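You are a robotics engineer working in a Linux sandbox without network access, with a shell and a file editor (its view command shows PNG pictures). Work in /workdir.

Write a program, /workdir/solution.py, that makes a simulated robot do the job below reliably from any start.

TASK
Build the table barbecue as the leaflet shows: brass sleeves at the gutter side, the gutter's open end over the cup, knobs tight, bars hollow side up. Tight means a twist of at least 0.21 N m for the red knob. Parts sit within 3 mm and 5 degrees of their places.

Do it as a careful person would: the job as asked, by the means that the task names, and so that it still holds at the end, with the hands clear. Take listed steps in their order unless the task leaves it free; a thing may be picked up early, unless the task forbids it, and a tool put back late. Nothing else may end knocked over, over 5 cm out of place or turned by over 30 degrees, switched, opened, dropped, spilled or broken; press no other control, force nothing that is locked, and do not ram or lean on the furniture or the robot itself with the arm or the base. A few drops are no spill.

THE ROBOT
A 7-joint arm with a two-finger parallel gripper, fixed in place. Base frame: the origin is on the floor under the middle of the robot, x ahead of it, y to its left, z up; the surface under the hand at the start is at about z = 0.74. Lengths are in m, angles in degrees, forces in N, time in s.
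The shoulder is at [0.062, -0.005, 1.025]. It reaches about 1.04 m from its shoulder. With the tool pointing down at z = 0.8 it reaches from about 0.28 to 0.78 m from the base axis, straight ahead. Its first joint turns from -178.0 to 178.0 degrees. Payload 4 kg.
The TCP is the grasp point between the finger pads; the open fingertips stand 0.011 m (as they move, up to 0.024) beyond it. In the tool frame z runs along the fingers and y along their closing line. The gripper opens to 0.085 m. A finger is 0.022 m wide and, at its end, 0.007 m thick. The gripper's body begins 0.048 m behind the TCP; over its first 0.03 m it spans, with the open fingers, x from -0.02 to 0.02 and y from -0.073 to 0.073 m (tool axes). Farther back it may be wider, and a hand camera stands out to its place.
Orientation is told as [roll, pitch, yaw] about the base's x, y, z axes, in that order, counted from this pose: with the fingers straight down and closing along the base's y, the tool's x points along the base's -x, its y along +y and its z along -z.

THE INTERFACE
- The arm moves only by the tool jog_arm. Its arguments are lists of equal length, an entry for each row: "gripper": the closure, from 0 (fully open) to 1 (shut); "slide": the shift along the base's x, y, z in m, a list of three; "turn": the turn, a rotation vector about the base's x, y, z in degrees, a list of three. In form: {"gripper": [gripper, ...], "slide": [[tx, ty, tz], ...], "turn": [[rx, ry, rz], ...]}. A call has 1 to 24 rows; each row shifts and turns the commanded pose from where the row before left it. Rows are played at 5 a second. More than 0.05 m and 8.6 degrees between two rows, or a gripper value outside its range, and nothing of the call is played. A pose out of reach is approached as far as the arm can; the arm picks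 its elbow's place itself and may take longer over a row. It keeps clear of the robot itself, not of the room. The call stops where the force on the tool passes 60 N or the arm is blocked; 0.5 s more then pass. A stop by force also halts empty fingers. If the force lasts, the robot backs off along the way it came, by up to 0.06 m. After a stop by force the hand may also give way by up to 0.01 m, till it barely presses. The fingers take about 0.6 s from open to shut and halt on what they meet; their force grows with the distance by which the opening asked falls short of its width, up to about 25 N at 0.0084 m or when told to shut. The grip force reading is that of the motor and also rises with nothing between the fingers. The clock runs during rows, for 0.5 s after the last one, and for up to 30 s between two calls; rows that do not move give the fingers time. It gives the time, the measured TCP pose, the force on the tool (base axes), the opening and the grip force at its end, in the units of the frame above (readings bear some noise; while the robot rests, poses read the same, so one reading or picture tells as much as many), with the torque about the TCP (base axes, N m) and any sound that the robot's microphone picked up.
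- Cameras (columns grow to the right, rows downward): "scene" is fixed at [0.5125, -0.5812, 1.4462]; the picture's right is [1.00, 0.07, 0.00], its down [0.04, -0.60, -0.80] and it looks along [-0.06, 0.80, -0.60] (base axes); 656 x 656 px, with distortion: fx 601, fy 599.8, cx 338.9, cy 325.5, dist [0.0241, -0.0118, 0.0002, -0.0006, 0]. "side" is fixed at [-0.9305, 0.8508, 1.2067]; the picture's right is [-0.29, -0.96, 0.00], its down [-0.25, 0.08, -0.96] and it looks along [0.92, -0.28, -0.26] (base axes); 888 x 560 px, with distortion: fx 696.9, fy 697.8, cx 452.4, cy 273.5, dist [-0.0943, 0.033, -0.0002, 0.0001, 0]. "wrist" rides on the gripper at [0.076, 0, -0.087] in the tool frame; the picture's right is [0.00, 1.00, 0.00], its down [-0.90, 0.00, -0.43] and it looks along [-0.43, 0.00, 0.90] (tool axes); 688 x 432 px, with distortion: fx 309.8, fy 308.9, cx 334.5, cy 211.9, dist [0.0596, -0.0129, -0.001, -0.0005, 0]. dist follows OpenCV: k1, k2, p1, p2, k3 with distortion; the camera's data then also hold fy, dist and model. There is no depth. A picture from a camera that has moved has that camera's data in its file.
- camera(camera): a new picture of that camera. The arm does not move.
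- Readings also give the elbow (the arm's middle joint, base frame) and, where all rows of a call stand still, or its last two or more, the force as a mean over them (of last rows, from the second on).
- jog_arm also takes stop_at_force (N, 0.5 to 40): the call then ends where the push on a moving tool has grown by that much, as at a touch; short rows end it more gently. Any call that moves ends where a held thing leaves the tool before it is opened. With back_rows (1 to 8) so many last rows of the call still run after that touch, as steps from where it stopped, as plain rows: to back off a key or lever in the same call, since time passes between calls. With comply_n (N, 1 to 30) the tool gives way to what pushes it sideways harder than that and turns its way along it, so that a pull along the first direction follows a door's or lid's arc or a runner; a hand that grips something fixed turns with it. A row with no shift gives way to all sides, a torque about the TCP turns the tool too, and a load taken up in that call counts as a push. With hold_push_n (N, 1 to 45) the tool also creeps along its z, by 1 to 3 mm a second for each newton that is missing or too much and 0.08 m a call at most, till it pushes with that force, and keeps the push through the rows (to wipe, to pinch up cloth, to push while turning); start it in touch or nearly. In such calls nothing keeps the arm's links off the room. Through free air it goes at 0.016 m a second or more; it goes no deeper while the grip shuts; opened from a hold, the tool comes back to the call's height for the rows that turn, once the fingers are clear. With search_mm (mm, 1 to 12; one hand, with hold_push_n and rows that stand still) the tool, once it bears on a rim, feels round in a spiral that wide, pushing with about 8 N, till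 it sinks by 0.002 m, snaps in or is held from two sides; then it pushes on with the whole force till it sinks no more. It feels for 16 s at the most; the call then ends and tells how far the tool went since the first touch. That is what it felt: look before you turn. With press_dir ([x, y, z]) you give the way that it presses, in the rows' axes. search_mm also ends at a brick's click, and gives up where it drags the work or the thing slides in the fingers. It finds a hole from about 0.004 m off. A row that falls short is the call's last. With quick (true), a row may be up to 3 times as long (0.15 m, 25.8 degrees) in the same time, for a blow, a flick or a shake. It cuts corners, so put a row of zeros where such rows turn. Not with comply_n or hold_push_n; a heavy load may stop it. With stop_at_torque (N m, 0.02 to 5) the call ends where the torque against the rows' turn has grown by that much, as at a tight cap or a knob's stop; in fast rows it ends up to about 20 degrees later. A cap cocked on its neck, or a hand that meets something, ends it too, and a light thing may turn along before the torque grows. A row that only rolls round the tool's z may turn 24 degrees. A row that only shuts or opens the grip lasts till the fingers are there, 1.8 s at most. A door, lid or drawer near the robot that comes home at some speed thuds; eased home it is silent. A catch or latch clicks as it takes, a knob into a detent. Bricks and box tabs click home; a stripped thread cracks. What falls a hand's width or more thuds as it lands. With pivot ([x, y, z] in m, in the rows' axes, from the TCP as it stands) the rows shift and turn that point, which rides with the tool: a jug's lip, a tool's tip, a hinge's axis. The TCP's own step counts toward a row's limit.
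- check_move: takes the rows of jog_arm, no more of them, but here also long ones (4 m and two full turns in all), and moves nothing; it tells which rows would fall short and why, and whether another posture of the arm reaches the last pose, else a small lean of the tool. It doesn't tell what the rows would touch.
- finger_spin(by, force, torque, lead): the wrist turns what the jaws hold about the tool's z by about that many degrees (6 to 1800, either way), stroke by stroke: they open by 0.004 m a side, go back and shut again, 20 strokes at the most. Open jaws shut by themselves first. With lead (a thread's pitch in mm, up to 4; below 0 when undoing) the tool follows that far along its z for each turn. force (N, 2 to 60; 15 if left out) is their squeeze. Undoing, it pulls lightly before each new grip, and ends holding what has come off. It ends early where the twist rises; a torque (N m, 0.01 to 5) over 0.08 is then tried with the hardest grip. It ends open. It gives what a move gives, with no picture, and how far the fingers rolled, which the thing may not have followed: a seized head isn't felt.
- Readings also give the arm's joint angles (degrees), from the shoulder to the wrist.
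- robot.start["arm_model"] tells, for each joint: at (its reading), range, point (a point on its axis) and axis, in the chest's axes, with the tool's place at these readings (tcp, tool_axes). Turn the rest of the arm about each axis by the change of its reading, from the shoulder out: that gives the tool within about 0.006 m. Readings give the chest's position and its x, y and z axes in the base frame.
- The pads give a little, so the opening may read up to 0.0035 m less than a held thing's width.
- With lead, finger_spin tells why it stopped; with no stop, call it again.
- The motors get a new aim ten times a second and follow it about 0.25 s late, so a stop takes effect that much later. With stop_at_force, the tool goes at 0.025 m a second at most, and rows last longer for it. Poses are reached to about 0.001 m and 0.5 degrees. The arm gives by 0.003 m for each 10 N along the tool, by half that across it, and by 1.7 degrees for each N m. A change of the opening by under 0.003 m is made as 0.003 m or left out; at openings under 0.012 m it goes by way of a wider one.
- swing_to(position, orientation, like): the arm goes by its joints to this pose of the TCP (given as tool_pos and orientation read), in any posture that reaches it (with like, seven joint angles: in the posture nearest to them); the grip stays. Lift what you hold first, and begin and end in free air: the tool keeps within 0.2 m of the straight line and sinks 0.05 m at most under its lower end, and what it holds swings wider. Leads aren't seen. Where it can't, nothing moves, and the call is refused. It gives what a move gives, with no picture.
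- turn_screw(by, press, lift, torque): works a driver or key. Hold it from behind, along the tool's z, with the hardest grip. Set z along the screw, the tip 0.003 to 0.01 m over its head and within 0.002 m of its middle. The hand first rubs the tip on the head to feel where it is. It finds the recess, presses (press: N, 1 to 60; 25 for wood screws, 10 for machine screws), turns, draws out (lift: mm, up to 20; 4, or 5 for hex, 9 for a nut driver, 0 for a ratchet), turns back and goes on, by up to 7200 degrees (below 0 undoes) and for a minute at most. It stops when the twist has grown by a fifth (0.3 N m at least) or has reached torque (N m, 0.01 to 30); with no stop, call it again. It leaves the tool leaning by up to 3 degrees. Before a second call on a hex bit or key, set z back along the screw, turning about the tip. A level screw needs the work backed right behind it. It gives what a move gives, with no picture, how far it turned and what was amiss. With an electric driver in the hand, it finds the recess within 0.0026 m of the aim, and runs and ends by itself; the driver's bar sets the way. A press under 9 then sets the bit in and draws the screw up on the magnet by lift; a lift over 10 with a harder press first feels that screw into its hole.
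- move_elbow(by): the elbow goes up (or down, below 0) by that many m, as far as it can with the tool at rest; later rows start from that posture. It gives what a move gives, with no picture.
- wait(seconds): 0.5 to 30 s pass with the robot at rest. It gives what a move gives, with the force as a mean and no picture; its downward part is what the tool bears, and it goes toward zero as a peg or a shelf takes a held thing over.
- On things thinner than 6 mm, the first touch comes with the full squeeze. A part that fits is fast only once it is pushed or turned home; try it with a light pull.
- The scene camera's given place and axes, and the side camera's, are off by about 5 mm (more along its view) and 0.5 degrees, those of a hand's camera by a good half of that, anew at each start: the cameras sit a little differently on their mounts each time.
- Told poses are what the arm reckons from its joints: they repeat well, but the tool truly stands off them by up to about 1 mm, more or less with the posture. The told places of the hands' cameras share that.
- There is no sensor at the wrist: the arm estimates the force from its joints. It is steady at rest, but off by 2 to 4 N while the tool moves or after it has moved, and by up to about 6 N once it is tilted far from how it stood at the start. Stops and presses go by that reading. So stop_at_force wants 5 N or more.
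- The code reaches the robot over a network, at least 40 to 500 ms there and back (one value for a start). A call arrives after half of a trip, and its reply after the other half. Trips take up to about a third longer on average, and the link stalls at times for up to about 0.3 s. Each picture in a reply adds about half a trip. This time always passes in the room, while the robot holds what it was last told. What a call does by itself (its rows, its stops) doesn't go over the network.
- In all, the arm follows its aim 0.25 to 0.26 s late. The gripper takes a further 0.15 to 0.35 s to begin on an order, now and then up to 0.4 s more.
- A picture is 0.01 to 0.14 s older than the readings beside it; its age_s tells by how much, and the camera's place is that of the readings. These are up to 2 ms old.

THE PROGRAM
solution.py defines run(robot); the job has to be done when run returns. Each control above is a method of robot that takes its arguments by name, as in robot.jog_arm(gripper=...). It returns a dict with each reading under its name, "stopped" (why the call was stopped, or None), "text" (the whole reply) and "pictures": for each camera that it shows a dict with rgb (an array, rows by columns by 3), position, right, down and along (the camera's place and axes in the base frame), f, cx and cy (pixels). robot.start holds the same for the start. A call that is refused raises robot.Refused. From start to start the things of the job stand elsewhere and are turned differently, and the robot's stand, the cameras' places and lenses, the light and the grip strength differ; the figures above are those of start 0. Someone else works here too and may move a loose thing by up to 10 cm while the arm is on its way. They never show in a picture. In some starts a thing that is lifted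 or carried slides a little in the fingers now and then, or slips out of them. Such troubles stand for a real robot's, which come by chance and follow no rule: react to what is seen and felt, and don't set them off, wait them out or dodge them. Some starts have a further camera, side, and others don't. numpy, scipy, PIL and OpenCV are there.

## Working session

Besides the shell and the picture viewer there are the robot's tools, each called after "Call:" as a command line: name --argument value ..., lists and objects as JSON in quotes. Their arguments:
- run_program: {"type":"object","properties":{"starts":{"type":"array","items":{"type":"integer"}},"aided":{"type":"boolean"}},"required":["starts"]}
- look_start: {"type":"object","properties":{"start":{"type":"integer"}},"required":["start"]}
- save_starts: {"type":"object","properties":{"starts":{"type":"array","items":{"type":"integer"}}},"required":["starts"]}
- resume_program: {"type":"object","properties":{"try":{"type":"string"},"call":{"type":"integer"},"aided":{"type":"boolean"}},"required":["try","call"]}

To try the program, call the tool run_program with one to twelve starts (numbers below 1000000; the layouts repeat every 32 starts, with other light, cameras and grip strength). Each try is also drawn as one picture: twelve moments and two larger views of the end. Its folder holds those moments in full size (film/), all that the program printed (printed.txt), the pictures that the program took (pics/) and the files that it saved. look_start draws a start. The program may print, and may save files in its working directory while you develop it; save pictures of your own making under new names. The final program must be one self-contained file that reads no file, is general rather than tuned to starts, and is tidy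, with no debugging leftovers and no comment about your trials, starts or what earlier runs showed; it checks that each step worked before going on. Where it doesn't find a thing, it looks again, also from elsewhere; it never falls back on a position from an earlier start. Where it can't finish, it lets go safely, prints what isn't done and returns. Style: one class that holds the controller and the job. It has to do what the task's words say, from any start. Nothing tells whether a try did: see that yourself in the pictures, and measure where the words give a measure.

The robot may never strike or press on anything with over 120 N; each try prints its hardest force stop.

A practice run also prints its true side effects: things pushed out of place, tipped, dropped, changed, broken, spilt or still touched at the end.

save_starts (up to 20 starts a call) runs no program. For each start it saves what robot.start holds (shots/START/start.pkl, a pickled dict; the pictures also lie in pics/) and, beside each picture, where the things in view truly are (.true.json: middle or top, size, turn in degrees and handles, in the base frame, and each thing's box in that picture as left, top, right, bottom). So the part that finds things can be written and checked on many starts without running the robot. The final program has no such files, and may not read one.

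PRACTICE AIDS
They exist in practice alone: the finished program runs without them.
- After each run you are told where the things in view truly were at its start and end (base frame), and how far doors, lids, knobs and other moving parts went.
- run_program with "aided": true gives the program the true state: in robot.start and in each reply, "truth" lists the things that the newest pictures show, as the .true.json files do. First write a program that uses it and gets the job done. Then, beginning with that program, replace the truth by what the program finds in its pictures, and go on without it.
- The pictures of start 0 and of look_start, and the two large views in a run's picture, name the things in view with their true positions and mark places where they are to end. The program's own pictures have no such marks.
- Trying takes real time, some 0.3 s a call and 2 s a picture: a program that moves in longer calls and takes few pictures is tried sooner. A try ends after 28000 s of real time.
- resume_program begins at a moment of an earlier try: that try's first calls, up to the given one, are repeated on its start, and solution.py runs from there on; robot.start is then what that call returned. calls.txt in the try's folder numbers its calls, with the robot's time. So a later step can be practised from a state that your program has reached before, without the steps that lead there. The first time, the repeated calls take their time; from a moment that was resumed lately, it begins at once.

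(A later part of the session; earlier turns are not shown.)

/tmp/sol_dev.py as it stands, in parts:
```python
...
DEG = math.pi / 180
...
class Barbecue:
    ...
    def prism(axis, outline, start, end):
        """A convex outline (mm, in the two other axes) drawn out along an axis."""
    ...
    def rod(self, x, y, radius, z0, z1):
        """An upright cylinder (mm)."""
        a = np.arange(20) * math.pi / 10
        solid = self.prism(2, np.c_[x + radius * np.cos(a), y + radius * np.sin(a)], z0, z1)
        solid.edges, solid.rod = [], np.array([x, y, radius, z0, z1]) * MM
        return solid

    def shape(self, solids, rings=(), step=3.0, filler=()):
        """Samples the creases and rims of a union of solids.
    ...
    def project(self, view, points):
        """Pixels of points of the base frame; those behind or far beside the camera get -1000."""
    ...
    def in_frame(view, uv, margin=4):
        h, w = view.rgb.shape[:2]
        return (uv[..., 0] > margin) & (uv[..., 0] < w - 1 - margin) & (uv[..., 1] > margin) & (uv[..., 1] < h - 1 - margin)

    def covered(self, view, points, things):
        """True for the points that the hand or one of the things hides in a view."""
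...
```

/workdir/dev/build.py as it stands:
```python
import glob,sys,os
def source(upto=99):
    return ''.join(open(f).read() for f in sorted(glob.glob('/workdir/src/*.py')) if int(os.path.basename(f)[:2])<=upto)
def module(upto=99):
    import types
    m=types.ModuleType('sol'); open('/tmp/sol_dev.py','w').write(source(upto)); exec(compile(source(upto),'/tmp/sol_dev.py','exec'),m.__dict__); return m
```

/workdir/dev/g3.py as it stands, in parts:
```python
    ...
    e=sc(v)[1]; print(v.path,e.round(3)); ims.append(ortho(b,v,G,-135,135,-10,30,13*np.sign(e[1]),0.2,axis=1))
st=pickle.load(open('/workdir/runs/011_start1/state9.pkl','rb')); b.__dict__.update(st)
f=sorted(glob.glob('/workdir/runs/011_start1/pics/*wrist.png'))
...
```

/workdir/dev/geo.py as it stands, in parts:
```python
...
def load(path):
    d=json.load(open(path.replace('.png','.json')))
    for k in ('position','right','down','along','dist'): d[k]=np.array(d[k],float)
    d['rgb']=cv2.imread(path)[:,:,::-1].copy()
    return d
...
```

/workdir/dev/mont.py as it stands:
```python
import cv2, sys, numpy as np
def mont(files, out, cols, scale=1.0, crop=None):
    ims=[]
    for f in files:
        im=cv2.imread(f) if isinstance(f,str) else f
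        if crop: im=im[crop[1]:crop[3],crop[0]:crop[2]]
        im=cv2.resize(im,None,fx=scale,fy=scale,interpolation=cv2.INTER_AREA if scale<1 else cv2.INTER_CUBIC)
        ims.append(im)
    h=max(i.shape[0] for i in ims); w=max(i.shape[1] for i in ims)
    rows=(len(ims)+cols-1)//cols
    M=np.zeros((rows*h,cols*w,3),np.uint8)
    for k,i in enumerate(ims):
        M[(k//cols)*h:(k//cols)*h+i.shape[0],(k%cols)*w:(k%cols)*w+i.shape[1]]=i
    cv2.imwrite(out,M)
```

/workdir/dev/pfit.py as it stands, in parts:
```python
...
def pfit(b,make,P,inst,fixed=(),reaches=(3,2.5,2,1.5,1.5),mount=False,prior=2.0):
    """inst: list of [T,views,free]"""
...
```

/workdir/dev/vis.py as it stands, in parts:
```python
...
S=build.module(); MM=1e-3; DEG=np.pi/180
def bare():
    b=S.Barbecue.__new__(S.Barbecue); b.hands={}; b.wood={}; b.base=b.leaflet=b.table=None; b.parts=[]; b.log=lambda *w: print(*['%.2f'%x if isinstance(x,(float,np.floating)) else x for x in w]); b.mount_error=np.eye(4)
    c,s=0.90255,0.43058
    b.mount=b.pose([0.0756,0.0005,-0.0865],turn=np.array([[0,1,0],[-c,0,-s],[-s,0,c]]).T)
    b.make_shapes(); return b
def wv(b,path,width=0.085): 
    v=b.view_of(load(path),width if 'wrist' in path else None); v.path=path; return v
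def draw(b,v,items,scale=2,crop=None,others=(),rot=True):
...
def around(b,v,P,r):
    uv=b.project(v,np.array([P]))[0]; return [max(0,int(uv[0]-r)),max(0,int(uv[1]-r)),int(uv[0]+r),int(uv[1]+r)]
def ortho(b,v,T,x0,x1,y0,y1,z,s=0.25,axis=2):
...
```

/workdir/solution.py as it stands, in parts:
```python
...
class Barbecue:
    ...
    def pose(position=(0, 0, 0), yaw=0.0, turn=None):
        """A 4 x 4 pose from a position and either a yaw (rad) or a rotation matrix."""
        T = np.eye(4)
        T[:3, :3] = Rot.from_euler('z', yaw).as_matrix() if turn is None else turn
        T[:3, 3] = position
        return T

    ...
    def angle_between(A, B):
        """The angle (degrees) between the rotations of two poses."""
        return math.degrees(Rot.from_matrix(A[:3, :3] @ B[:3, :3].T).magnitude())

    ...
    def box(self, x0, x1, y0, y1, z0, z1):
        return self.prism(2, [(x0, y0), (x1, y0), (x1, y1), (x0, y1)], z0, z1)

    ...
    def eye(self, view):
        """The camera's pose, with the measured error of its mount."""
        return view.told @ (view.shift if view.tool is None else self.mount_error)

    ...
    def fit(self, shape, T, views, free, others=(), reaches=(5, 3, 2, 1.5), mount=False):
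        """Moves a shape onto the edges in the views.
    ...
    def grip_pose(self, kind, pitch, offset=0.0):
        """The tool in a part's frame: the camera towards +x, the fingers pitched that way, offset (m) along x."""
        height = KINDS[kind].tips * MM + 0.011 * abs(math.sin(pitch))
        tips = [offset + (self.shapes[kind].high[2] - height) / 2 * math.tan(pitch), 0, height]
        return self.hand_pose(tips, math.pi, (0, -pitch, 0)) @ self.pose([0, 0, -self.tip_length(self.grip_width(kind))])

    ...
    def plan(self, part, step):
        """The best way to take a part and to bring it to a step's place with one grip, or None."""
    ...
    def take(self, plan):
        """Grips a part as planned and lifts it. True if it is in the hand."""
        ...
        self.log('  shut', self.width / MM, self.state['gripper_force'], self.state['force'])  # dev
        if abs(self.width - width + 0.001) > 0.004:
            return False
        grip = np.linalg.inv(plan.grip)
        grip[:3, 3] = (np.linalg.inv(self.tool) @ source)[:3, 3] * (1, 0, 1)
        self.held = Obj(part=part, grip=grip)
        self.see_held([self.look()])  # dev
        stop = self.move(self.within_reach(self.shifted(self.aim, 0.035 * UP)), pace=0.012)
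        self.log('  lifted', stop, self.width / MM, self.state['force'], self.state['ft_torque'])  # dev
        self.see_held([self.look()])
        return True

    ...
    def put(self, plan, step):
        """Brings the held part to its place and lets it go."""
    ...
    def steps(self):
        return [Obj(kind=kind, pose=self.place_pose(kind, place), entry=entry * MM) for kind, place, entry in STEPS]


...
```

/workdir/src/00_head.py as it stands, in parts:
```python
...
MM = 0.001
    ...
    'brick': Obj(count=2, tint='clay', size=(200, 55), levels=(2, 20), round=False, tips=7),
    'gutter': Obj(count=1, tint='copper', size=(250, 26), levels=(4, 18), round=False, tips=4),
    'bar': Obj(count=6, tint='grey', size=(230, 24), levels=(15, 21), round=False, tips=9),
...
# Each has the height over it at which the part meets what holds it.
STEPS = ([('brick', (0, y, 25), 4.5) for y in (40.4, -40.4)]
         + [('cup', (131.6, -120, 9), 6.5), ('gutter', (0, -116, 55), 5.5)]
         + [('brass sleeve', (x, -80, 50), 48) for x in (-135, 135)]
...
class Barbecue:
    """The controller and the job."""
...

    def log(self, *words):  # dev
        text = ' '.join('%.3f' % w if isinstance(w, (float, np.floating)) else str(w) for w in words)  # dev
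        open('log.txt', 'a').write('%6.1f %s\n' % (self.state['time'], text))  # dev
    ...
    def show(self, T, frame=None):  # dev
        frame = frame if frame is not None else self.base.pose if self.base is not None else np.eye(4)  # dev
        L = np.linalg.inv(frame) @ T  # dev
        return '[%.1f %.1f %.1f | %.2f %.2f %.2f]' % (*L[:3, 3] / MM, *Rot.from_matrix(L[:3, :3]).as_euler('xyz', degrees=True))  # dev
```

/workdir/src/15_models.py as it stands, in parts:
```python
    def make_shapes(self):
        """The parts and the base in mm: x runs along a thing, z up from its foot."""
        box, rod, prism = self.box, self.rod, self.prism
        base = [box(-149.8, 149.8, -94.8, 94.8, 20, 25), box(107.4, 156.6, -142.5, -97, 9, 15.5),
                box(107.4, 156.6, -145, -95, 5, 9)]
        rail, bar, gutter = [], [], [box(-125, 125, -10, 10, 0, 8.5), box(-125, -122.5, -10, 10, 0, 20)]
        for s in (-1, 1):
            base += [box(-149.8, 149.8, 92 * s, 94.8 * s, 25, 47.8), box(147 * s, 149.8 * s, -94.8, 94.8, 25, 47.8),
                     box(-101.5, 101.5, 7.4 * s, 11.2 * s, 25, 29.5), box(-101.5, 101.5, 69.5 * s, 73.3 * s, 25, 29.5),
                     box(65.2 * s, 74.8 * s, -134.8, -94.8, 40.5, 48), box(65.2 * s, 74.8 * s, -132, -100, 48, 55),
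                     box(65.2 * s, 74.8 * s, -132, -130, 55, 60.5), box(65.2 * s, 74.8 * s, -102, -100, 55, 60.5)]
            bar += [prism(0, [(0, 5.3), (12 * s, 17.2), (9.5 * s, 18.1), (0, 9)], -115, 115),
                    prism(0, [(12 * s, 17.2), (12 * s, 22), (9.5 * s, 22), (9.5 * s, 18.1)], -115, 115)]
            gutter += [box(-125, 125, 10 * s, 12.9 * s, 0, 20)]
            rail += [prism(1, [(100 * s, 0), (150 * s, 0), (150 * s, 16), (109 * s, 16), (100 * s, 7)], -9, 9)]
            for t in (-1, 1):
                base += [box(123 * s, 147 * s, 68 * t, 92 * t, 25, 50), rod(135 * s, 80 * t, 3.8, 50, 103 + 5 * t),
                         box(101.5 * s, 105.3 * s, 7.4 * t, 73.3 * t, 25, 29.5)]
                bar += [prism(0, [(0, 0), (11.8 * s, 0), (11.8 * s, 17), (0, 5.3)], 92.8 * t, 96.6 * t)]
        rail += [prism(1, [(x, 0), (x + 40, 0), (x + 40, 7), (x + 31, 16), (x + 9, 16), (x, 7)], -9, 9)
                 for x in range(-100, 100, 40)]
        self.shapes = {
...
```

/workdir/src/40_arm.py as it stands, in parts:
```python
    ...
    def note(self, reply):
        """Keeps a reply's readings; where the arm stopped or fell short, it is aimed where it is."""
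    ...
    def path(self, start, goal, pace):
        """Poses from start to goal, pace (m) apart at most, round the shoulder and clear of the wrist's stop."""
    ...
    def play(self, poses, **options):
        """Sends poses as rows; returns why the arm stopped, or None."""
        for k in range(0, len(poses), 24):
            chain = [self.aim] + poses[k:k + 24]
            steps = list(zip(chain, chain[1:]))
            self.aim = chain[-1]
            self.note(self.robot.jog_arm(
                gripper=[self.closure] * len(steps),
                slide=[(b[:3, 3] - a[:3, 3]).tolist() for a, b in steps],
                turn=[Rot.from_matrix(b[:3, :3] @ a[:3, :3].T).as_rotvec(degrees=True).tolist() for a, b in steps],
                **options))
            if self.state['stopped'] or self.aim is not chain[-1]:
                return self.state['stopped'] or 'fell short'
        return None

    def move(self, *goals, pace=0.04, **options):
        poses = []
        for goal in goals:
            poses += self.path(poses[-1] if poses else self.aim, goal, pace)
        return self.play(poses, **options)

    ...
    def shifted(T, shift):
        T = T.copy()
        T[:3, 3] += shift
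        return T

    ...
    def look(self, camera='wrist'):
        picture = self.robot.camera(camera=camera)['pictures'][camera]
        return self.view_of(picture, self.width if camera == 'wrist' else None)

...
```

View /workdir/v/b.png

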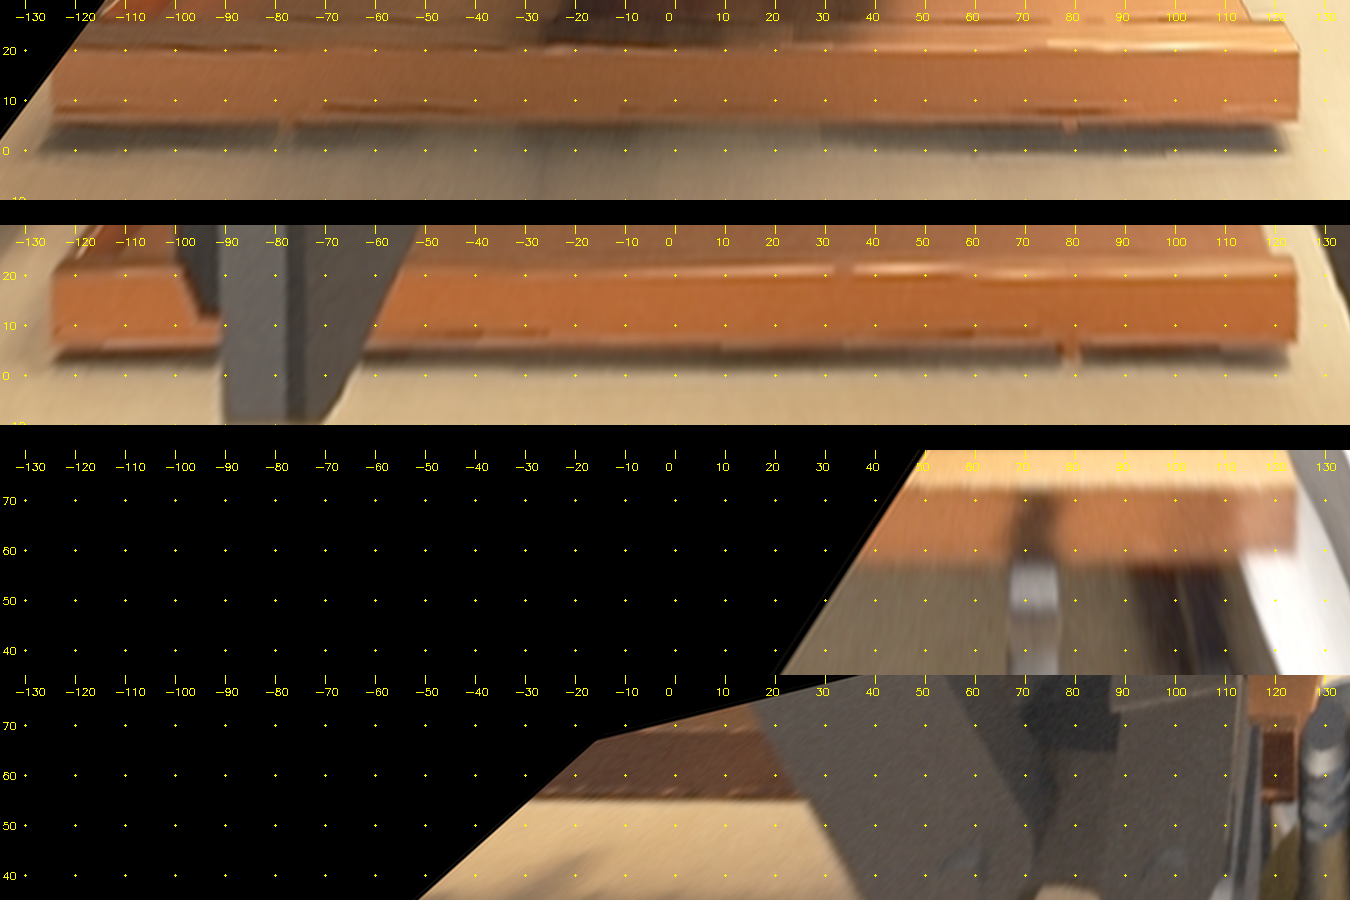

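```bash
cd /workdir && python3 - <<'EOF'
s=open('src/15_models.py').read()
s=s.replace("[box(-125, 125, -10, 10, 0, 8.5), box(-125, -122.5, -10, 10, 0, 20)]","[box(-125, 125, -10, 10, 6, 8.5), box(-125, -122.5, -10, 10, 6, 20)]")
s=s.replace("gutter += [box(-125, 125, 10 * s, 12.9 * s, 0, 20)]","gutter += [box(-125, 125, 10 * s, 12.9 * s, 6, 20), box(77 * s, 80 * s, -11, 11, 0, 6)]")
open('src/15_models.py','w').write(s)
s=open('src/00_head.py').read()
s=s.replace("('gutter', (0, -116, 55), 5.5)","('gutter', (0, -116, 50), 6)").replace("(0, y, 25), 4.5)","(0, y, 24.3), 5)")
s=s.replace("levels=(4, 18), round=False, tips=4)","levels=(8, 18), round=False, tips=5)")
open('src/00_head.py','w').write(s)
s=open('src/40_arm.py').read()
s=s.replace('''            if self.state['stopped'] or self.aim is not chain[-1]:
''','''            if self.trace: self.log('      jog', len(steps), self.show(self.tool, self.pose(chain[-1][:3, 3]) @ self.pose(turn=self.tool[:3, :3] @ chain[-1][:3, :3].T).T @ self.pose(turn=np.eye(3))).split('|')[0], '%.2f' % self.angle_between(self.tool, chain[-1]), self.state['stopped'])  # dev
            if self.state['stopped'] or self.aim is not chain[-1]:
''')
s=s.replace("self.show(self.tool, self.pose(chain[-1][:3, 3]) @ self.pose(turn=self.tool[:3, :3] @ chain[-1][:3, :3].T).T @ self.pose(turn=np.eye(3))).split('|')[0]","((self.tool - chain[-1])[:3, 3] / MM).round(1), 'moved', ((chain[-1] - chain[0])[:3, 3] / MM).round(1)")
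open('src/40_arm.py','w').write(s)
s=open('src/00_head.py').read()
s=s.replace("    def log(self, *words):  # dev","    trace = True  # dev\n\n    def log(self, *words):  # dev")
open('src/00_head.py','w').write(s)
EOF
cat > dev/resume.py <<'EOF'
def resumed(robot, state, start, closure=0.0):
    import pickle
    class P:
        def __getattr__(s, k): return getattr(robot, k)
    p = P(); p.start = pickle.load(open('/workdir/shots/%d/start.pkl' % (start % 32), 'rb'))
    b = Barbecue(p)
    b.__dict__.update(pickle.load(open(state, 'rb')))
    b.closure = closure
    b.aim = None
    b.note(robot.wait(seconds=0.5))
    return b
def dump(b, name):
    import pickle
    pickle.dump(dict(base=b.base,leaflet=b.leaflet,table=b.table,parts=b.parts,mount_error=b.mount_error,wood=b.wood,mount=b.mount,held=b.held),open(name,'wb'))
EOF
cat > dev/x4.py <<'EOF'
def run(robot):
    b=resumed(robot,'/workdir/runs/011_start1/state9.pkl',1)
    step=b.steps()[12]
    part=[p for p in b.parts if p.kind=='knob']
    plans=[b.plan(p,step) for p in part]; plan=min(plans,key=lambda q:q.cost)
    plan.grip=b.grip_pose('knob',0.0)
    step.pose=b.shifted(step.pose,[0,0,0.009]); plan.goal=b.shifted(plan.goal,[0,0,0.009]); step.entry=0.001
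    b.take(plan); b.put(plan,step)
    dump(b,'state.pkl')
    def st(tag): b.log(tag,b.show(b.tool@b.held.grip),b.state['force'],b.state['ft_torque'],b.state['stopped'])
    for i in range(6):
        b.move(b.shifted(b.aim,[0,0,-0.001])); st('down')
        if b.state['force'][2]>7: break
    b.look()
    for i in range(8):
        r=robot.finger_spin(by=360,force=20,torque=0.25,lead=1.5); b.note(r); st('spin'); b.log(r['text'][:900] if i==0 else r['text'][-400:])
        v=b.look()
        f=b.fit(b.shapes['knob'],b.pose((b.tool@b.held.grip)[:3,3]),[v],[.001,.001,.004,.01,.01,0],(),(10,6,4,3,2)); b.log('knob',f.share,b.show(f.pose))
        if r['stopped']: break
EOF
cat > dev/mk.py <<'EOF'
import sys; sys.path.insert(0,'/workdir/dev')
import build
open('/workdir/solution.py','w').write(build.source(98)+'\n'+open('/workdir/dev/resume.py').read()+open(sys.argv[1]).read())
EOF
python3 dev/mk.py dev/x4.py
```

```text
(no output)
```

Call:
resume_program --try "011_start1" --call 325

```text
start 1: the program ran to its end; ended at 657 s after 45 calls; force stops 0; side effects: none; picture: runs/012_start1/film.png
truly, at the start (base frame, m): firebrick middle [0.522, 0.131, 0.751], turned 47.0 degrees; firebrick middle [0.578, 0.035, 0.751], turned 44.0 degrees; fat cup middle [0.743, 0.193, 0.757], turned 118.0 degrees; fat gutter middle [0.337, 0.262, 0.75], turned -45.0 degrees; notched rail middle [0.647, 0.021, 0.748], turned 45.0 degrees; short brass sleeve middle [0.182, 0.291, 0.751], turned -131.0 degrees; short brass sleeve middle [0.19, 0.348, 0.751], turned 143.0 degrees; notched rail middle [0.706, -0.079, 0.748], turned 13.0 degrees; long black sleeve middle [0.375, 0.161, 0.756], turned 28.0 degrees; long black sleeve middle [0.442, 0.145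, 0.756], turned 36.0 degrees; grill bar middle [0.22, 0.457, 0.751], turned -44.0 degrees; grill bar middle [0.202, 0.513, 0.751], turned -43.0 degrees; grill bar middle [0.122, 0.497, 0.751], turned -44.0 degrees; grill bar middle [0.09, 0.534, 0.751], turned -41.0 degrees; grill bar middle [0.071, 0.599, 0.751], turned -45.0 degrees; grill bar middle [0.008, 0.659, 0.751], turned -51.0 degrees
truly, at the end (base frame, m): firebrick middle [0.489, 0.417, 0.775], turned -45.0 degrees; firebrick middle [0.43, 0.36, 0.775], turned -45.0 degrees; fat cup middle [0.468, 0.21, 0.766], turned 163.0 degrees; fat gutter middle [0.377, 0.307, 0.8], turned -45.0 degrees; notched rail middle [0.402, 0.332, 0.82], turned -45.0 degrees; short brass sleeve middle [0.498, 0.237, 0.801], turned 97.0 degrees; short brass sleeve middle [0.307, 0.428, 0.801], turned 127.0 degrees; notched rail middle [0.516, 0.446, 0.83], turned -45.0 degrees; long black sleeve middle [0.611, 0.349, 0.806], turned -26.0 degrees; long black sleeve middle [0.42, 0.54, 0.806], turned 82.0 degrees; grill bar middle [0.22, 0.457, 0.751], turned -44.0 degrees; grill bar middle [0.202, 0.513, 0.751], turned -43.0 degrees; grill bar middle [0.122, 0.497, 0.751], turned -44.0 degrees; grill bar middle [0.09, 0.534, 0.751], turned -41.0 degrees; grill bar middle [0.071, 0.599, 0.751], turned -45.0 degrees; grill bar middle [0.008, 0.659, 0.751], turned -51.0 degrees
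```

```bash
cd /workdir; cat $(ls -d runs/012*)/log.txt | cut -c1-1000
```

```text
 408.4       jog 17 [0.6 0.3 0. ] moved [292.  -70.5 -60.6] 0.43 None
 408.4   recheck knob 0.611 111 [-0.8 -2.3 -0.0 | -0.00 -0.00 -0.00]
 410.0       jog 4 [ 1.3 -0.3 -0.8] moved [ -2.2  -1.1 -84.5] 0.46 None
 410.0   recheck knob 0.528 111 [0.0 0.8 -0.0 | -0.00 -0.00 -0.00]
 411.0       jog 1 [ 1.1  0.3 -0.6] moved [ 0.6  0.5 -0. ] 0.43 None
 411.8       jog 1 [ 0.8 -0.  -0.4] moved [-0.8 -0.2  0.4] 0.35 None
 413.5       jog 6 [ 0.5 -0.  -0.4] moved [  0.8   0.2 -25.9] 0.16 None
 413.5   down None [0.4 0.3 0.4 | 0.00 0.10 0.12] [1.1, -1.7, -0.6]
 414.7       jog 1 [0.5 0.1 0.1] moved [0. 0. 0.] 0.16 None
 414.7   shut 27.600 44.100 [1.4, -1.8, 0.0]
 414.7   held 0.463 111 [-0.2 0.4 -1.1 | -0.04 0.18 0.00] [ 0.5   0.13  0.52  4.65 10.56  0.  ]
 416.0       jog 3 [ 0.3  0.1 -0.1] moved [ 0.  0. 35.] 0.12 None
 416.0   lifted None 27.600 [0.7, -0.1, -1.4] [-0.02, 0.06, -0.02]
 416.0   held 0.407 111 [-0.4 0.1 -0.5 | 0.02 0.33 0.01] [ 0.58  0.14  0.56  4.75 12.37  0.  ]
 422.1       jog 24 [ 1.3 -0.1  0.3] moved [-303.9  158.5   82.6] 0.29 None
 424.1       jog 7 [ 1.2  0.1 -0.1] moved [-76.    6.2   2.2] 0.41 None
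 424.1   carried None 27.600
 424.1   held 0.428 111 [-1.0 -0.5 -0.8 | 0.07 0.31 0.01] [ 0.53  0.13  0.54  4.69 12.2   0.  ]
 424.1   base 0.561 571 [0.4 -0.4 -0.6 | 0.00 0.00 -0.01] [0.1  0.12 0.16 0.49 0.49 0.45]
 425.4       jog 2 [ 1.1 -0.2 -0. ] moved [ -1.   -0.4 -15.8] 0.40 None
 426.1       jog 1 [1.  0.1 0.2] moved [-0.8  0.2  0. ] 0.68 None
 426.9       jog 1 [1.  0.  0.1] moved [-0.1 -0.2 -0.1] 0.29 None
 427.6       jog 1 [1.2 0.2 0.2] moved [-0.1  0.   0. ] 0.05 None
 427.6   held 0.481 111 [-1.0 -0.0 -1.0 | 0.01 0.73 0.01] [ 0.46  0.12  0.51  4.52 11.14  0.  ]
 427.6   base 0.609 536 [0.7 -0.5 -0.3 | 0.00 0.00 -0.01] [0.1  0.1  0.14 0.49 0.49 0.45]
 428.7       jog 1 [ 0.9 -0.6  0.4] moved [0.7 0.2 0.5] 0.32 None
 429.6       jog 1 [ 0.5 -0.2 -0.5] moved [-0.6  0.4 -0.3] 0.49 None
 430.5       jog 1 [1.8 0.3 0.6] moved [ 0.1 -0.1  0.5] 0.40 None
 431.3       jog 1 [1.  0.  0.4] moved [-0.8 -0.4 -0.6] 0.41 None
 431.3   over [0.2 0.4 4.0 | 0.06 0.05 0.02] [0.6, -0.2, -1.4]
 432.3       jog 2 [ 1.1  0.1 -0. ] moved [ 0.  0. -5.] 0.41 None
 432.3   set None [0.2 0.3 -1.4 | 0.06 0.05 0.02] [-0.1, -0.3, -0.1] [0.11, -0.05, 0.02]
 432.3   held 0.437 111 [-0.4 -0.1 -0.2 | 0.02 0.45 0.01] [ 0.5   0.11  0.54  4.46 12.62  0.  ]
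 433.2       jog 1 [1.1 0.2 1. ] moved [ 0.  0. -1.] 0.41 None
 433.2 down [-134.1 -80.5 95.2 | 0.08 0.50 -179.98] [-0.1, -0.2, 2.1] [0.04, -0.06, 0.0] None
 433.9       jog 1 [1.1 0.2 2. ] moved [ 0.  0. -1.] 0.41 None
 433.9 down [-134.1 -80.5 95.2 | 0.08 0.50 -179.98] [-0.4, -0.9, 4.1] [0.04, -0.09, 0.02] None
 434.7       jog 1 [1.1 0.3 3. ] moved [ 0.  0. -1.] 0.41 None
 434.7 down [-134.2 -80.5 95.2 | 0.08 0.50 -179.98] [-0.7, -1.2, 6.1] [0.0, -0.05, 0.02] None
 435.5       jog 1 [1.2 0.3 3.9] moved [ 0.  0. -1.] 0.41 None
 435.5 down [-134.1 -80.4 95.1 | 0.08 0.50 -179.98] [-0.8, -1.9, 8.0] [0.03, -0.04, 0.02] None
 458.0 spin [-137.2 -79.7 91.0 | 0.58 4.10 0.03] [0.8, 0.2, 0.4] [0.03, -0.06, -0.04] None
 458.0 time: 458.0
tool_pos: [0.3086, 0.4268, 0.8621]
orientation: [-0.5, -2.1, 134.7]
force: [0.8, 0.2, 0.4]
mean force: [1.12, 0.24, -0.25]
ft_torque: [0.03, -0.06, -0.04]
gripper_width: 0.0413
gripper_force: 0.0
joint angles: [83.1, 39.6, 40.0, 94.5, -32.0, 56.7, -77.0]
elbow: [0.0991, 0.2692, 1.3459]
chest position: [-0.0001, 0.0001, 1.0249]
chest axes: [[1.0, 0.0, 0.0], [0.0, 1.0, 0.0], [0.0, 0.0, 1.0]]
fingers rolled: 360.0
strokes: 3
 458.0 knob 0.499 [-136.0 -80.9 94.1 | 0.15 -0.00 45.29]
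 492.0 spin [-139.0 -79.8 88.7 | 0.48 3.90 -0.07] [1.2, -0.2, -1.4] [0.01, 0.05, 0.14] None
 492.0  0.8598]
orientation: [-0.4, -1.9, 134.6]
force: [1.2, -0.2, -1.4]
mean force: [0.73, -0.42, -1.23]
ft_torque: [0.01, 0.05, 0.14]
gripper_width: 0.0408
gripper_force: 0.0
joint angles: [73.7, 36.8, 23.6, 93.9, -19.9, 52.6, -87.6]
elbow: [0.1372, 0.2418, 1.3599]
chest position: [-0.0001, 0.0001, 1.0249]
chest axes: [[1.0, 0.0, 0.0], [0.0, 1.0, 0.0], [0.0, 0.0, 1.0]]
fingers rolled: 360.0
strokes: 4
 492.0 knob 0.359 [-137.2 -79.9 91.8 | 0.02 0.17 45.29]
 525.6 spin [-139.7 -79.9 86.9 | 1.18 4.80 0.15] [-0.5, 0.2, -0.3] [0.01, -0.21, 0.06] None
 525.6 9, 0.8579]
orientation: [-1.1, -2.8, 134.8]
force: [-0.5, 0.2, -0.3]
mean force: [-0.55, 0.15, -0.34]
ft_torque: [0.01, -0.21, 0.06]
gripper_width: 0.0389
gripper_force: 0.1
joint angles: [70.1, 35.8, 18.2, 95.0, -17.1, 50.2, -89.5]
elbow: [0.15, 0.231, 1.3651]
chest position: [-0.0001, 0.0001, 1.0249]
chest axes: [[1.0, 0.0, 0.0], [0.0, 1.0, 0.0], [0.0, 0.0, 1.0]]
fingers rolled: 360.0
strokes: 4
 525.6 knob 0.429 [-138.6 -80.5 89.3 | 0.11 0.11 45.28]
 560.4 spin [-139.9 -79.9 86.5 | 1.28 4.80 -0.24] [1.2, -0.4, -1.8] [-0.04, 0.19, 0.02] None
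 560.4  0.8575]
orientation: [-1.2, -2.8, 134.4]
force: [1.2, -0.4, -1.8]
mean force: [1.56, -0.6, -1.71]
ft_torque: [-0.04, 0.19, 0.02]
gripper_width: 0.0389
gripper_force: 0.1
joint angles: [70.4, 35.8, 18.6, 95.2, -17.4, 50.0, -89.7]
elbow: [0.1489, 0.2321, 1.3648]
chest position: [-0.0001, 0.0001, 1.0249]
chest axes: [[1.0, 0.0, 0.0], [0.0, 1.0, 0.0], [0.0, 0.0, 1.0]]
fingers rolled: 360.0
strokes: 4
 560.4 knob 0.423 [-138.6 -80.4 88.2 | 0.16 0.20 45.29]
 595.1 spin [-139.8 -80.0 85.5 | 0.38 4.70 -0.27] [1.1, -0.7, 0.1] [0.06, 0.14, 0.04] None
 595.1 4282, 0.8565]
orientation: [-0.3, -2.7, 134.4]
force: [1.1, -0.7, 0.1]
mean force: [0.83, -0.88, 0.26]
ft_torque: [0.06, 0.14, 0.04]
gripper_width: 0.0389
gripper_force: 0.0
joint angles: [70.0, 36.5, 18.4, 94.2, -17.3, 51.3, -89.8]
elbow: [0.151, 0.235, 1.362]
chest position: [-0.0001, 0.0001, 1.0249]
chest axes: [[1.0, 0.0, 0.0], [0.0, 1.0, 0.0], [0.0, 0.0, 1.0]]
fingers rolled: 360.0
strokes: 4
 595.1 knob 0.417 [-138.5 -80.7 86.9 | -0.10 0.25 45.29]
 628.9 spin [-139.0 -79.8 84.7 | 0.58 4.40 0.13] [1.2, -0.5, 0.0] [0.19, 0.02, 0.01] None
 628.9 278, 0.8557]
orientation: [-0.5, -2.4, 134.8]
force: [1.2, -0.5, 0.0]
mean force: [0.83, -0.7, -0.21]
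ft_torque: [0.19, 0.02, 0.01]
gripper_width: 0.0389
gripper_force: 0.0
joint angles: [69.6, 36.4, 17.5, 94.4, -16.3, 50.8, -90.3]
elbow: [0.1532, 0.233, 1.362]
chest position: [-0.0001, 0.0001, 1.0249]
chest axes: [[1.0, 0.0, 0.0], [0.0, 1.0, 0.0], [0.0, 0.0, 1.0]]
fingers rolled: 360.0
strokes: 4
 628.9 knob 0.397 [-137.8 -80.8 86.0 | 0.09 -0.03 45.27]
 656.9 spin [-135.4 -81.9 83.7 | 2.68 1.49 79.11] [2.2, -0.9, 0.0] [0.12, 0.25, 0.08] the twist at the wrist rose to the torque asked for
 656.9 0.9, 0.0]
mean force: [2.28, -0.57, 0.07]
ft_torque: [0.12, 0.25, 0.08]
gripper_width: 0.0389
gripper_force: 0.1
joint angles: [54.9, 36.0, -5.5, 94.1, 1.5, 48.4, -26.5]
elbow: [0.2061, 0.199, 1.3659]
chest position: [-0.0001, 0.0001, 1.0249]
chest axes: [[1.0, 0.0, 0.0], [0.0, 1.0, 0.0], [0.0, 0.0, 1.0]]
fingers rolled: 152.0
strokes: 4
stopped: the twist at the wrist rose to the torque asked for
 656.9 knob 0.431 [-134.3 -81.4 87.6 | 0.02 0.10 45.27]
```

```bash
cd /workdir && ls runs/012_start1/pics/*.png | tail -18 | xargs -n1 basename | tr '\n' ' '; python3 -c "
import sys; sys.path.insert(0,'dev')
from mont import mont
import glob,cv2,numpy as np
f=sorted(glob.glob('runs/012_start1/pics/*wrist.png'))[-16:]
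R=lambda i: cv2.rotate((255*(cv2.imread(f[i])[190:380,240:430]/255.)**0.8).astype(np.uint8),cv2.ROTATE_180)
mont([R(i) for i in (1,2,3,5,7,8,10,15)],'v/a.png',4,2.0)
"
```

```text
364_wrist.png 367_wrist.png 369_wrist.png 375_wrist.png 377_wrist.png 380_wrist.png 385_wrist.png 391_wrist.png 397_wrist.png 399_wrist.png 402_wrist.png 405_wrist.png 408_wrist.png 411_wrist.png 414_wrist.png 416_wrist.png 
```

View /workdir/v/a.png

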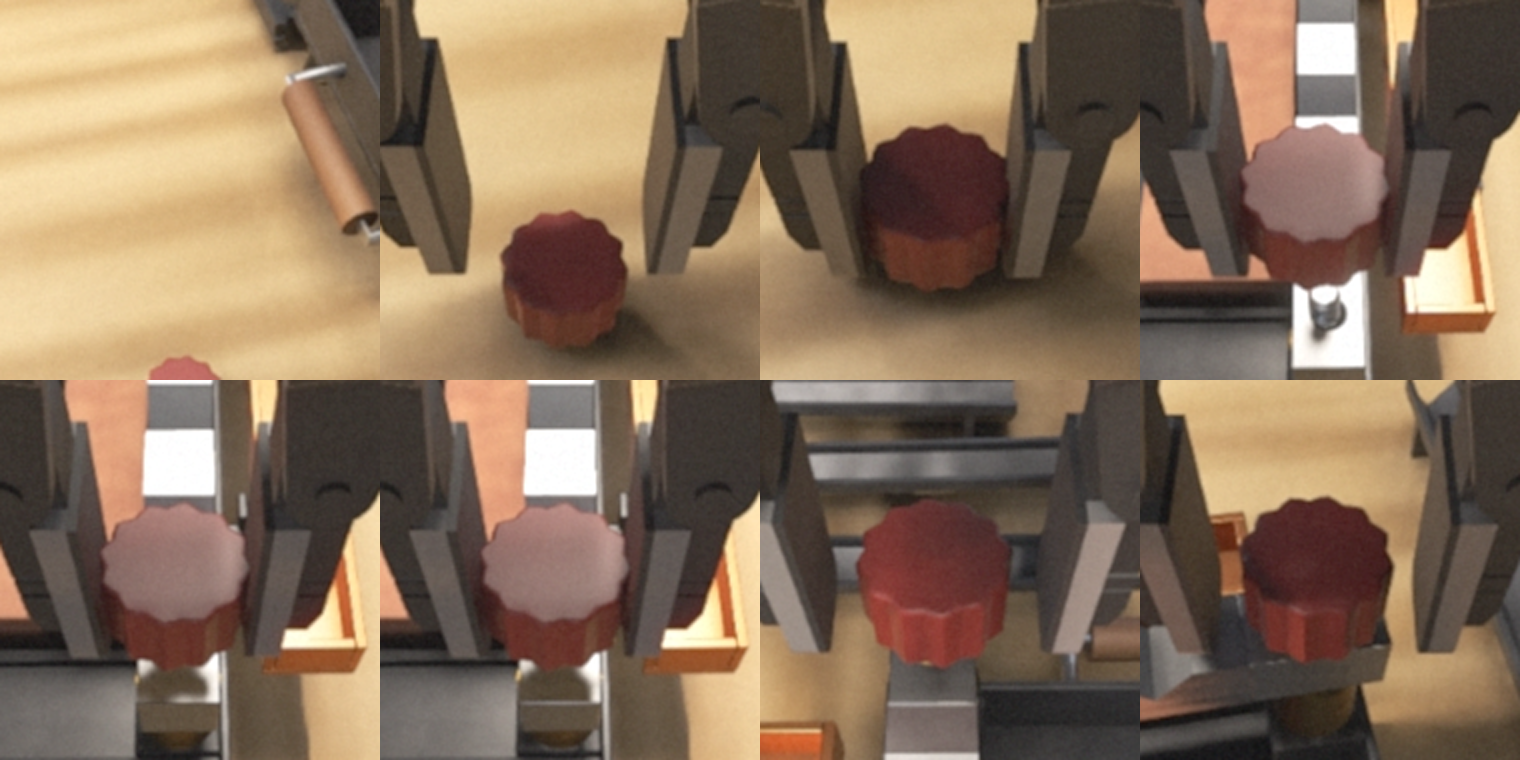

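```bash
cd /workdir && cat > dev/k1.py <<'EOF'
from pfit import *
st=pickle.load(open('/workdir/runs/012_start1/state.pkl','rb'))
b=bare(); b.__dict__.update(st)
P='/workdir/runs/012_start1/pics/%d_wrist.png'
k=[p for p in b.parts if p.kind=='knob' and p is b.held.part][0]
print(b.show(k.pose))
V=[wv(b,P%364,.085),wv(b,P%367,.085),wv(b,P%369,.0345),wv(b,P%375,.0276)]
ims=[ortho(b,v,k.pose,-20,20,-20,20,21.5,0.12) for v in V[1:]]
v=wv(b,P%385,.0276); ims.append(ortho(b,v,v.tool@b.held.grip,-20,20,-20,20,21.5,0.12))
mont(ims,'/workdir/v/a.png',4)
EOF
cd dev && python3 k1.py; cat pfit.py
```

```text
[248.3 74.6 -0.0 | 0.00 -0.00 -0.00]
from vis import *
from scipy.spatial import cKDTree
def pfit(b,make,P,inst,fixed=(),reaches=(3,2.5,2,1.5,1.5),mount=False,prior=2.0):
    """inst: list of [T,views,free]"""
    keys=[k for k in P if k not in fixed]; n=len(keys); P0=dict(P)
    for reach in reaches:
        sh=make(S.Obj(**P)); shs=[make(S.Obj(**{**P,k:P[k]+1e-3})) for k in keys]
        N=n+6*len(inst)+6; rows=[]
        for ii,(T,views,free) in enumerate(inst):
            for v in views:
                e=b.match_edges(b.visible_edges(v,sh,T),reach)
                if len(e.uv)<3: continue
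                pts=b.apply(T,e.local); sl=b.edge_slopes(e,pts); eye=b.eye(v); J=np.zeros((len(pts),N))
                le=b.apply(np.linalg.inv(T),eye[:3,3])
                for j,s2 in enumerate(shs):
                    q=b.contour(S.Obj(**{**vars(s2),'solids':[]}),le)[0]; d,i=cKDTree(q).query(e.local)
                    J[:,j]=((q[i]-e.local)@T[:3,:3].T*sl).sum(1)/1e-3*(d<1e-5)
                J[:,n+6*ii:n+6*ii+6]=np.c_[sl@T[:3,:3],np.cross(pts-T[:3,3],sl)@T[:3,:3]]
                if v.tool is not None: J[:,-6:]=np.c_[-sl@eye[:3,:3],-np.cross(pts-eye[:3,3],sl)@eye[:3,:3]]
                rows.append((J,e.offset,e.weight))
        J,r,w=[np.concatenate(x) for x in zip(*rows)]
        sp=np.r_[np.full(n,prior),np.concatenate([np.maximum(i[2],1e-7) for i in inst]),S.MOUNT_SPREAD if mount else np.full(6,1e-7)]
        x=np.zeros(N)
        for it in range(6):
            ww=w/(1+((r-J@x)/(0.4*reach))**2)**2; H=J.T@(J*ww[:,None])+np.diag(sp**-2.); x=np.linalg.solve(H,J.T@(ww*r))
        for j,k in enumerate(keys): P[k]+=x[j]
        for ii,i in enumerate(inst): i[0]=i[0]@b.nudge(x[n+6*ii:n+6*ii+6])
        if mount: b.mount_error=b.mount_error@b.nudge(x[-6:])
    sd=np.sqrt(np.diag(np.linalg.inv(H)))
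    print(' '.join('%s=%.2f(%.2f)'%(k,P[k],s) for k,s in zip(keys,sd)))
    k=w>0.3; print('inlier',np.mean(np.abs(r[k])<0.7),'found',k.mean(),'med',np.median(np.abs(r[k])))
    for i in inst: print(np.round(i[0][:3,3],4),round(b.yaw_of(i[0])/DEG,2))
    if mount: print(b.mount_error[:3,3]/MM,Rot.from_matrix(b.mount_error[:3,:3]).as_rotvec(degrees=True))
    return make(S.Obj(**P))
```

View /workdir/v/a.png

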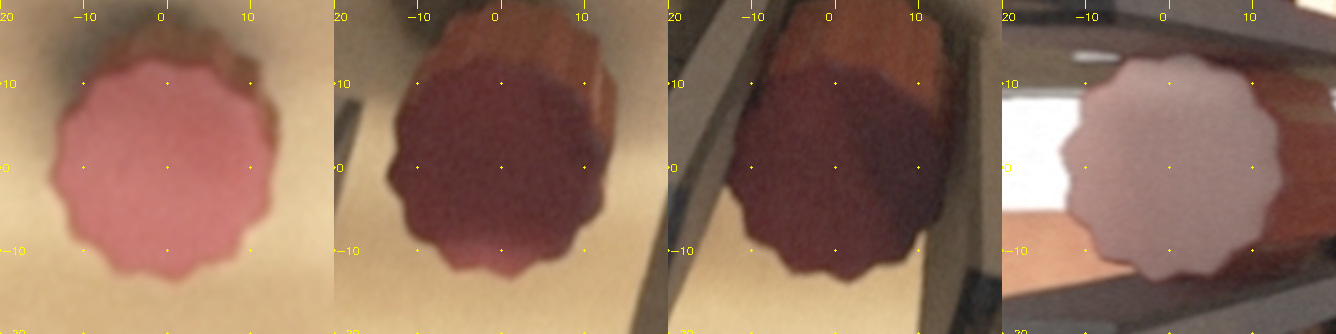

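```bash
cd /workdir && cat > dev/k2.py <<'EOF'
from pfit import *
st=pickle.load(open('/workdir/runs/012_start1/state.pkl','rb'))
b=bare(); b.__dict__.update(st)
def knob(p):
    a=np.arange(48)*np.pi/24; r=np.tile([p.R,p.Rm,p.R0,p.Rm],12)
    s=b.prism(2,np.c_[r*np.cos(a),r*np.sin(a)],p.z0,p.H)
    s.edges=s.edges[:48:4]+s.edges[48:]
    s.planes=b.rod(0,0,p.R0-.3,p.z0,p.H).planes
    return b.shape([s],step=2.0)
P0=dict(R=13.6,Rm=12.9,R0=12.6,H=20.5,z0=0.5)
def start(T,vs):
    sh=knob(S.Obj(**P0))
    return max((b.fit(sh,T@b.pose(yaw=a*DEG),vs,[.002,.002,0,0,0,.2],(),(6,4,3,2)) for a in (0,10,20)),key=lambda f:f.share).pose
P='/workdir/runs/012_start1/pics/%d_wrist.png'
V=[wv(b,P%367,.085),wv(b,P%369,.0345)]
inst=[[start(b.held.part.pose,V),V,[.002,.002,0,0,0,.2]]]
A=[wv(b,f) for f in sorted(glob.glob('/workdir/runs/011_start1/pics/*wrist.png'))[1:]]
for k in b.parts:
    if k.kind=='knob' and k is not b.held.part:
        vs=[v for v in A if b.in_frame(v,b.project(v,k.pose[None,:3,3]),30)[0] and not b.covered(v,k.pose[None,:3,3],[])[0] and np.linalg.norm(b.eye(v)[:3,3]-k.pose[:3,3])<0.26]
        print(len(vs))
        for v in vs[:6]: inst.append([start(k.pose,[v]),[v],[.002,.002,0,0,0,.2]])
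sh=pfit(b,knob,dict(P0),inst,reaches=(3,3,2.5,2,2,1.5,1.5))
v=wv(b,P%385,.0276); f=max((b.fit(sh,v.tool@b.held.grip@b.pose(yaw=a*DEG),[v],[.002,.001,.002,.005,.02,.2],(),(10,6,4,3,2)) for a in (0,10,20)),key=lambda f:f.share)
print(f.share,b.show(f.pose))
ims=[draw(b,v,[(sh,f.pose)],4,around(b,v,f.pose[:3,3]+[0,0,.01],55))]
for T,vs,_ in inst[:3]: ims.append(draw(b,vs[-1],[(sh,T)],4,around(b,vs[-1],T[:3,3]+[0,0,.01],45)))
mont(ims,'/workdir/v/a.png',4)
EOF
cd dev && python3 k2.py | head -8
```

```text
12
8
2
R=14.10(0.05) Rm=12.92(0.09) R0=12.87(0.11) H=19.97(0.41) z0=-0.50(0.50)
inlier 0.8105330764290302 found 0.6802096985583224 med 0.21619580904807847
[0.6851 0.2647 0.74  ] -38.77
[0.2867 0.2173 0.74  ] -30.71
[0.2862 0.2175 0.74  ] -30.73
```

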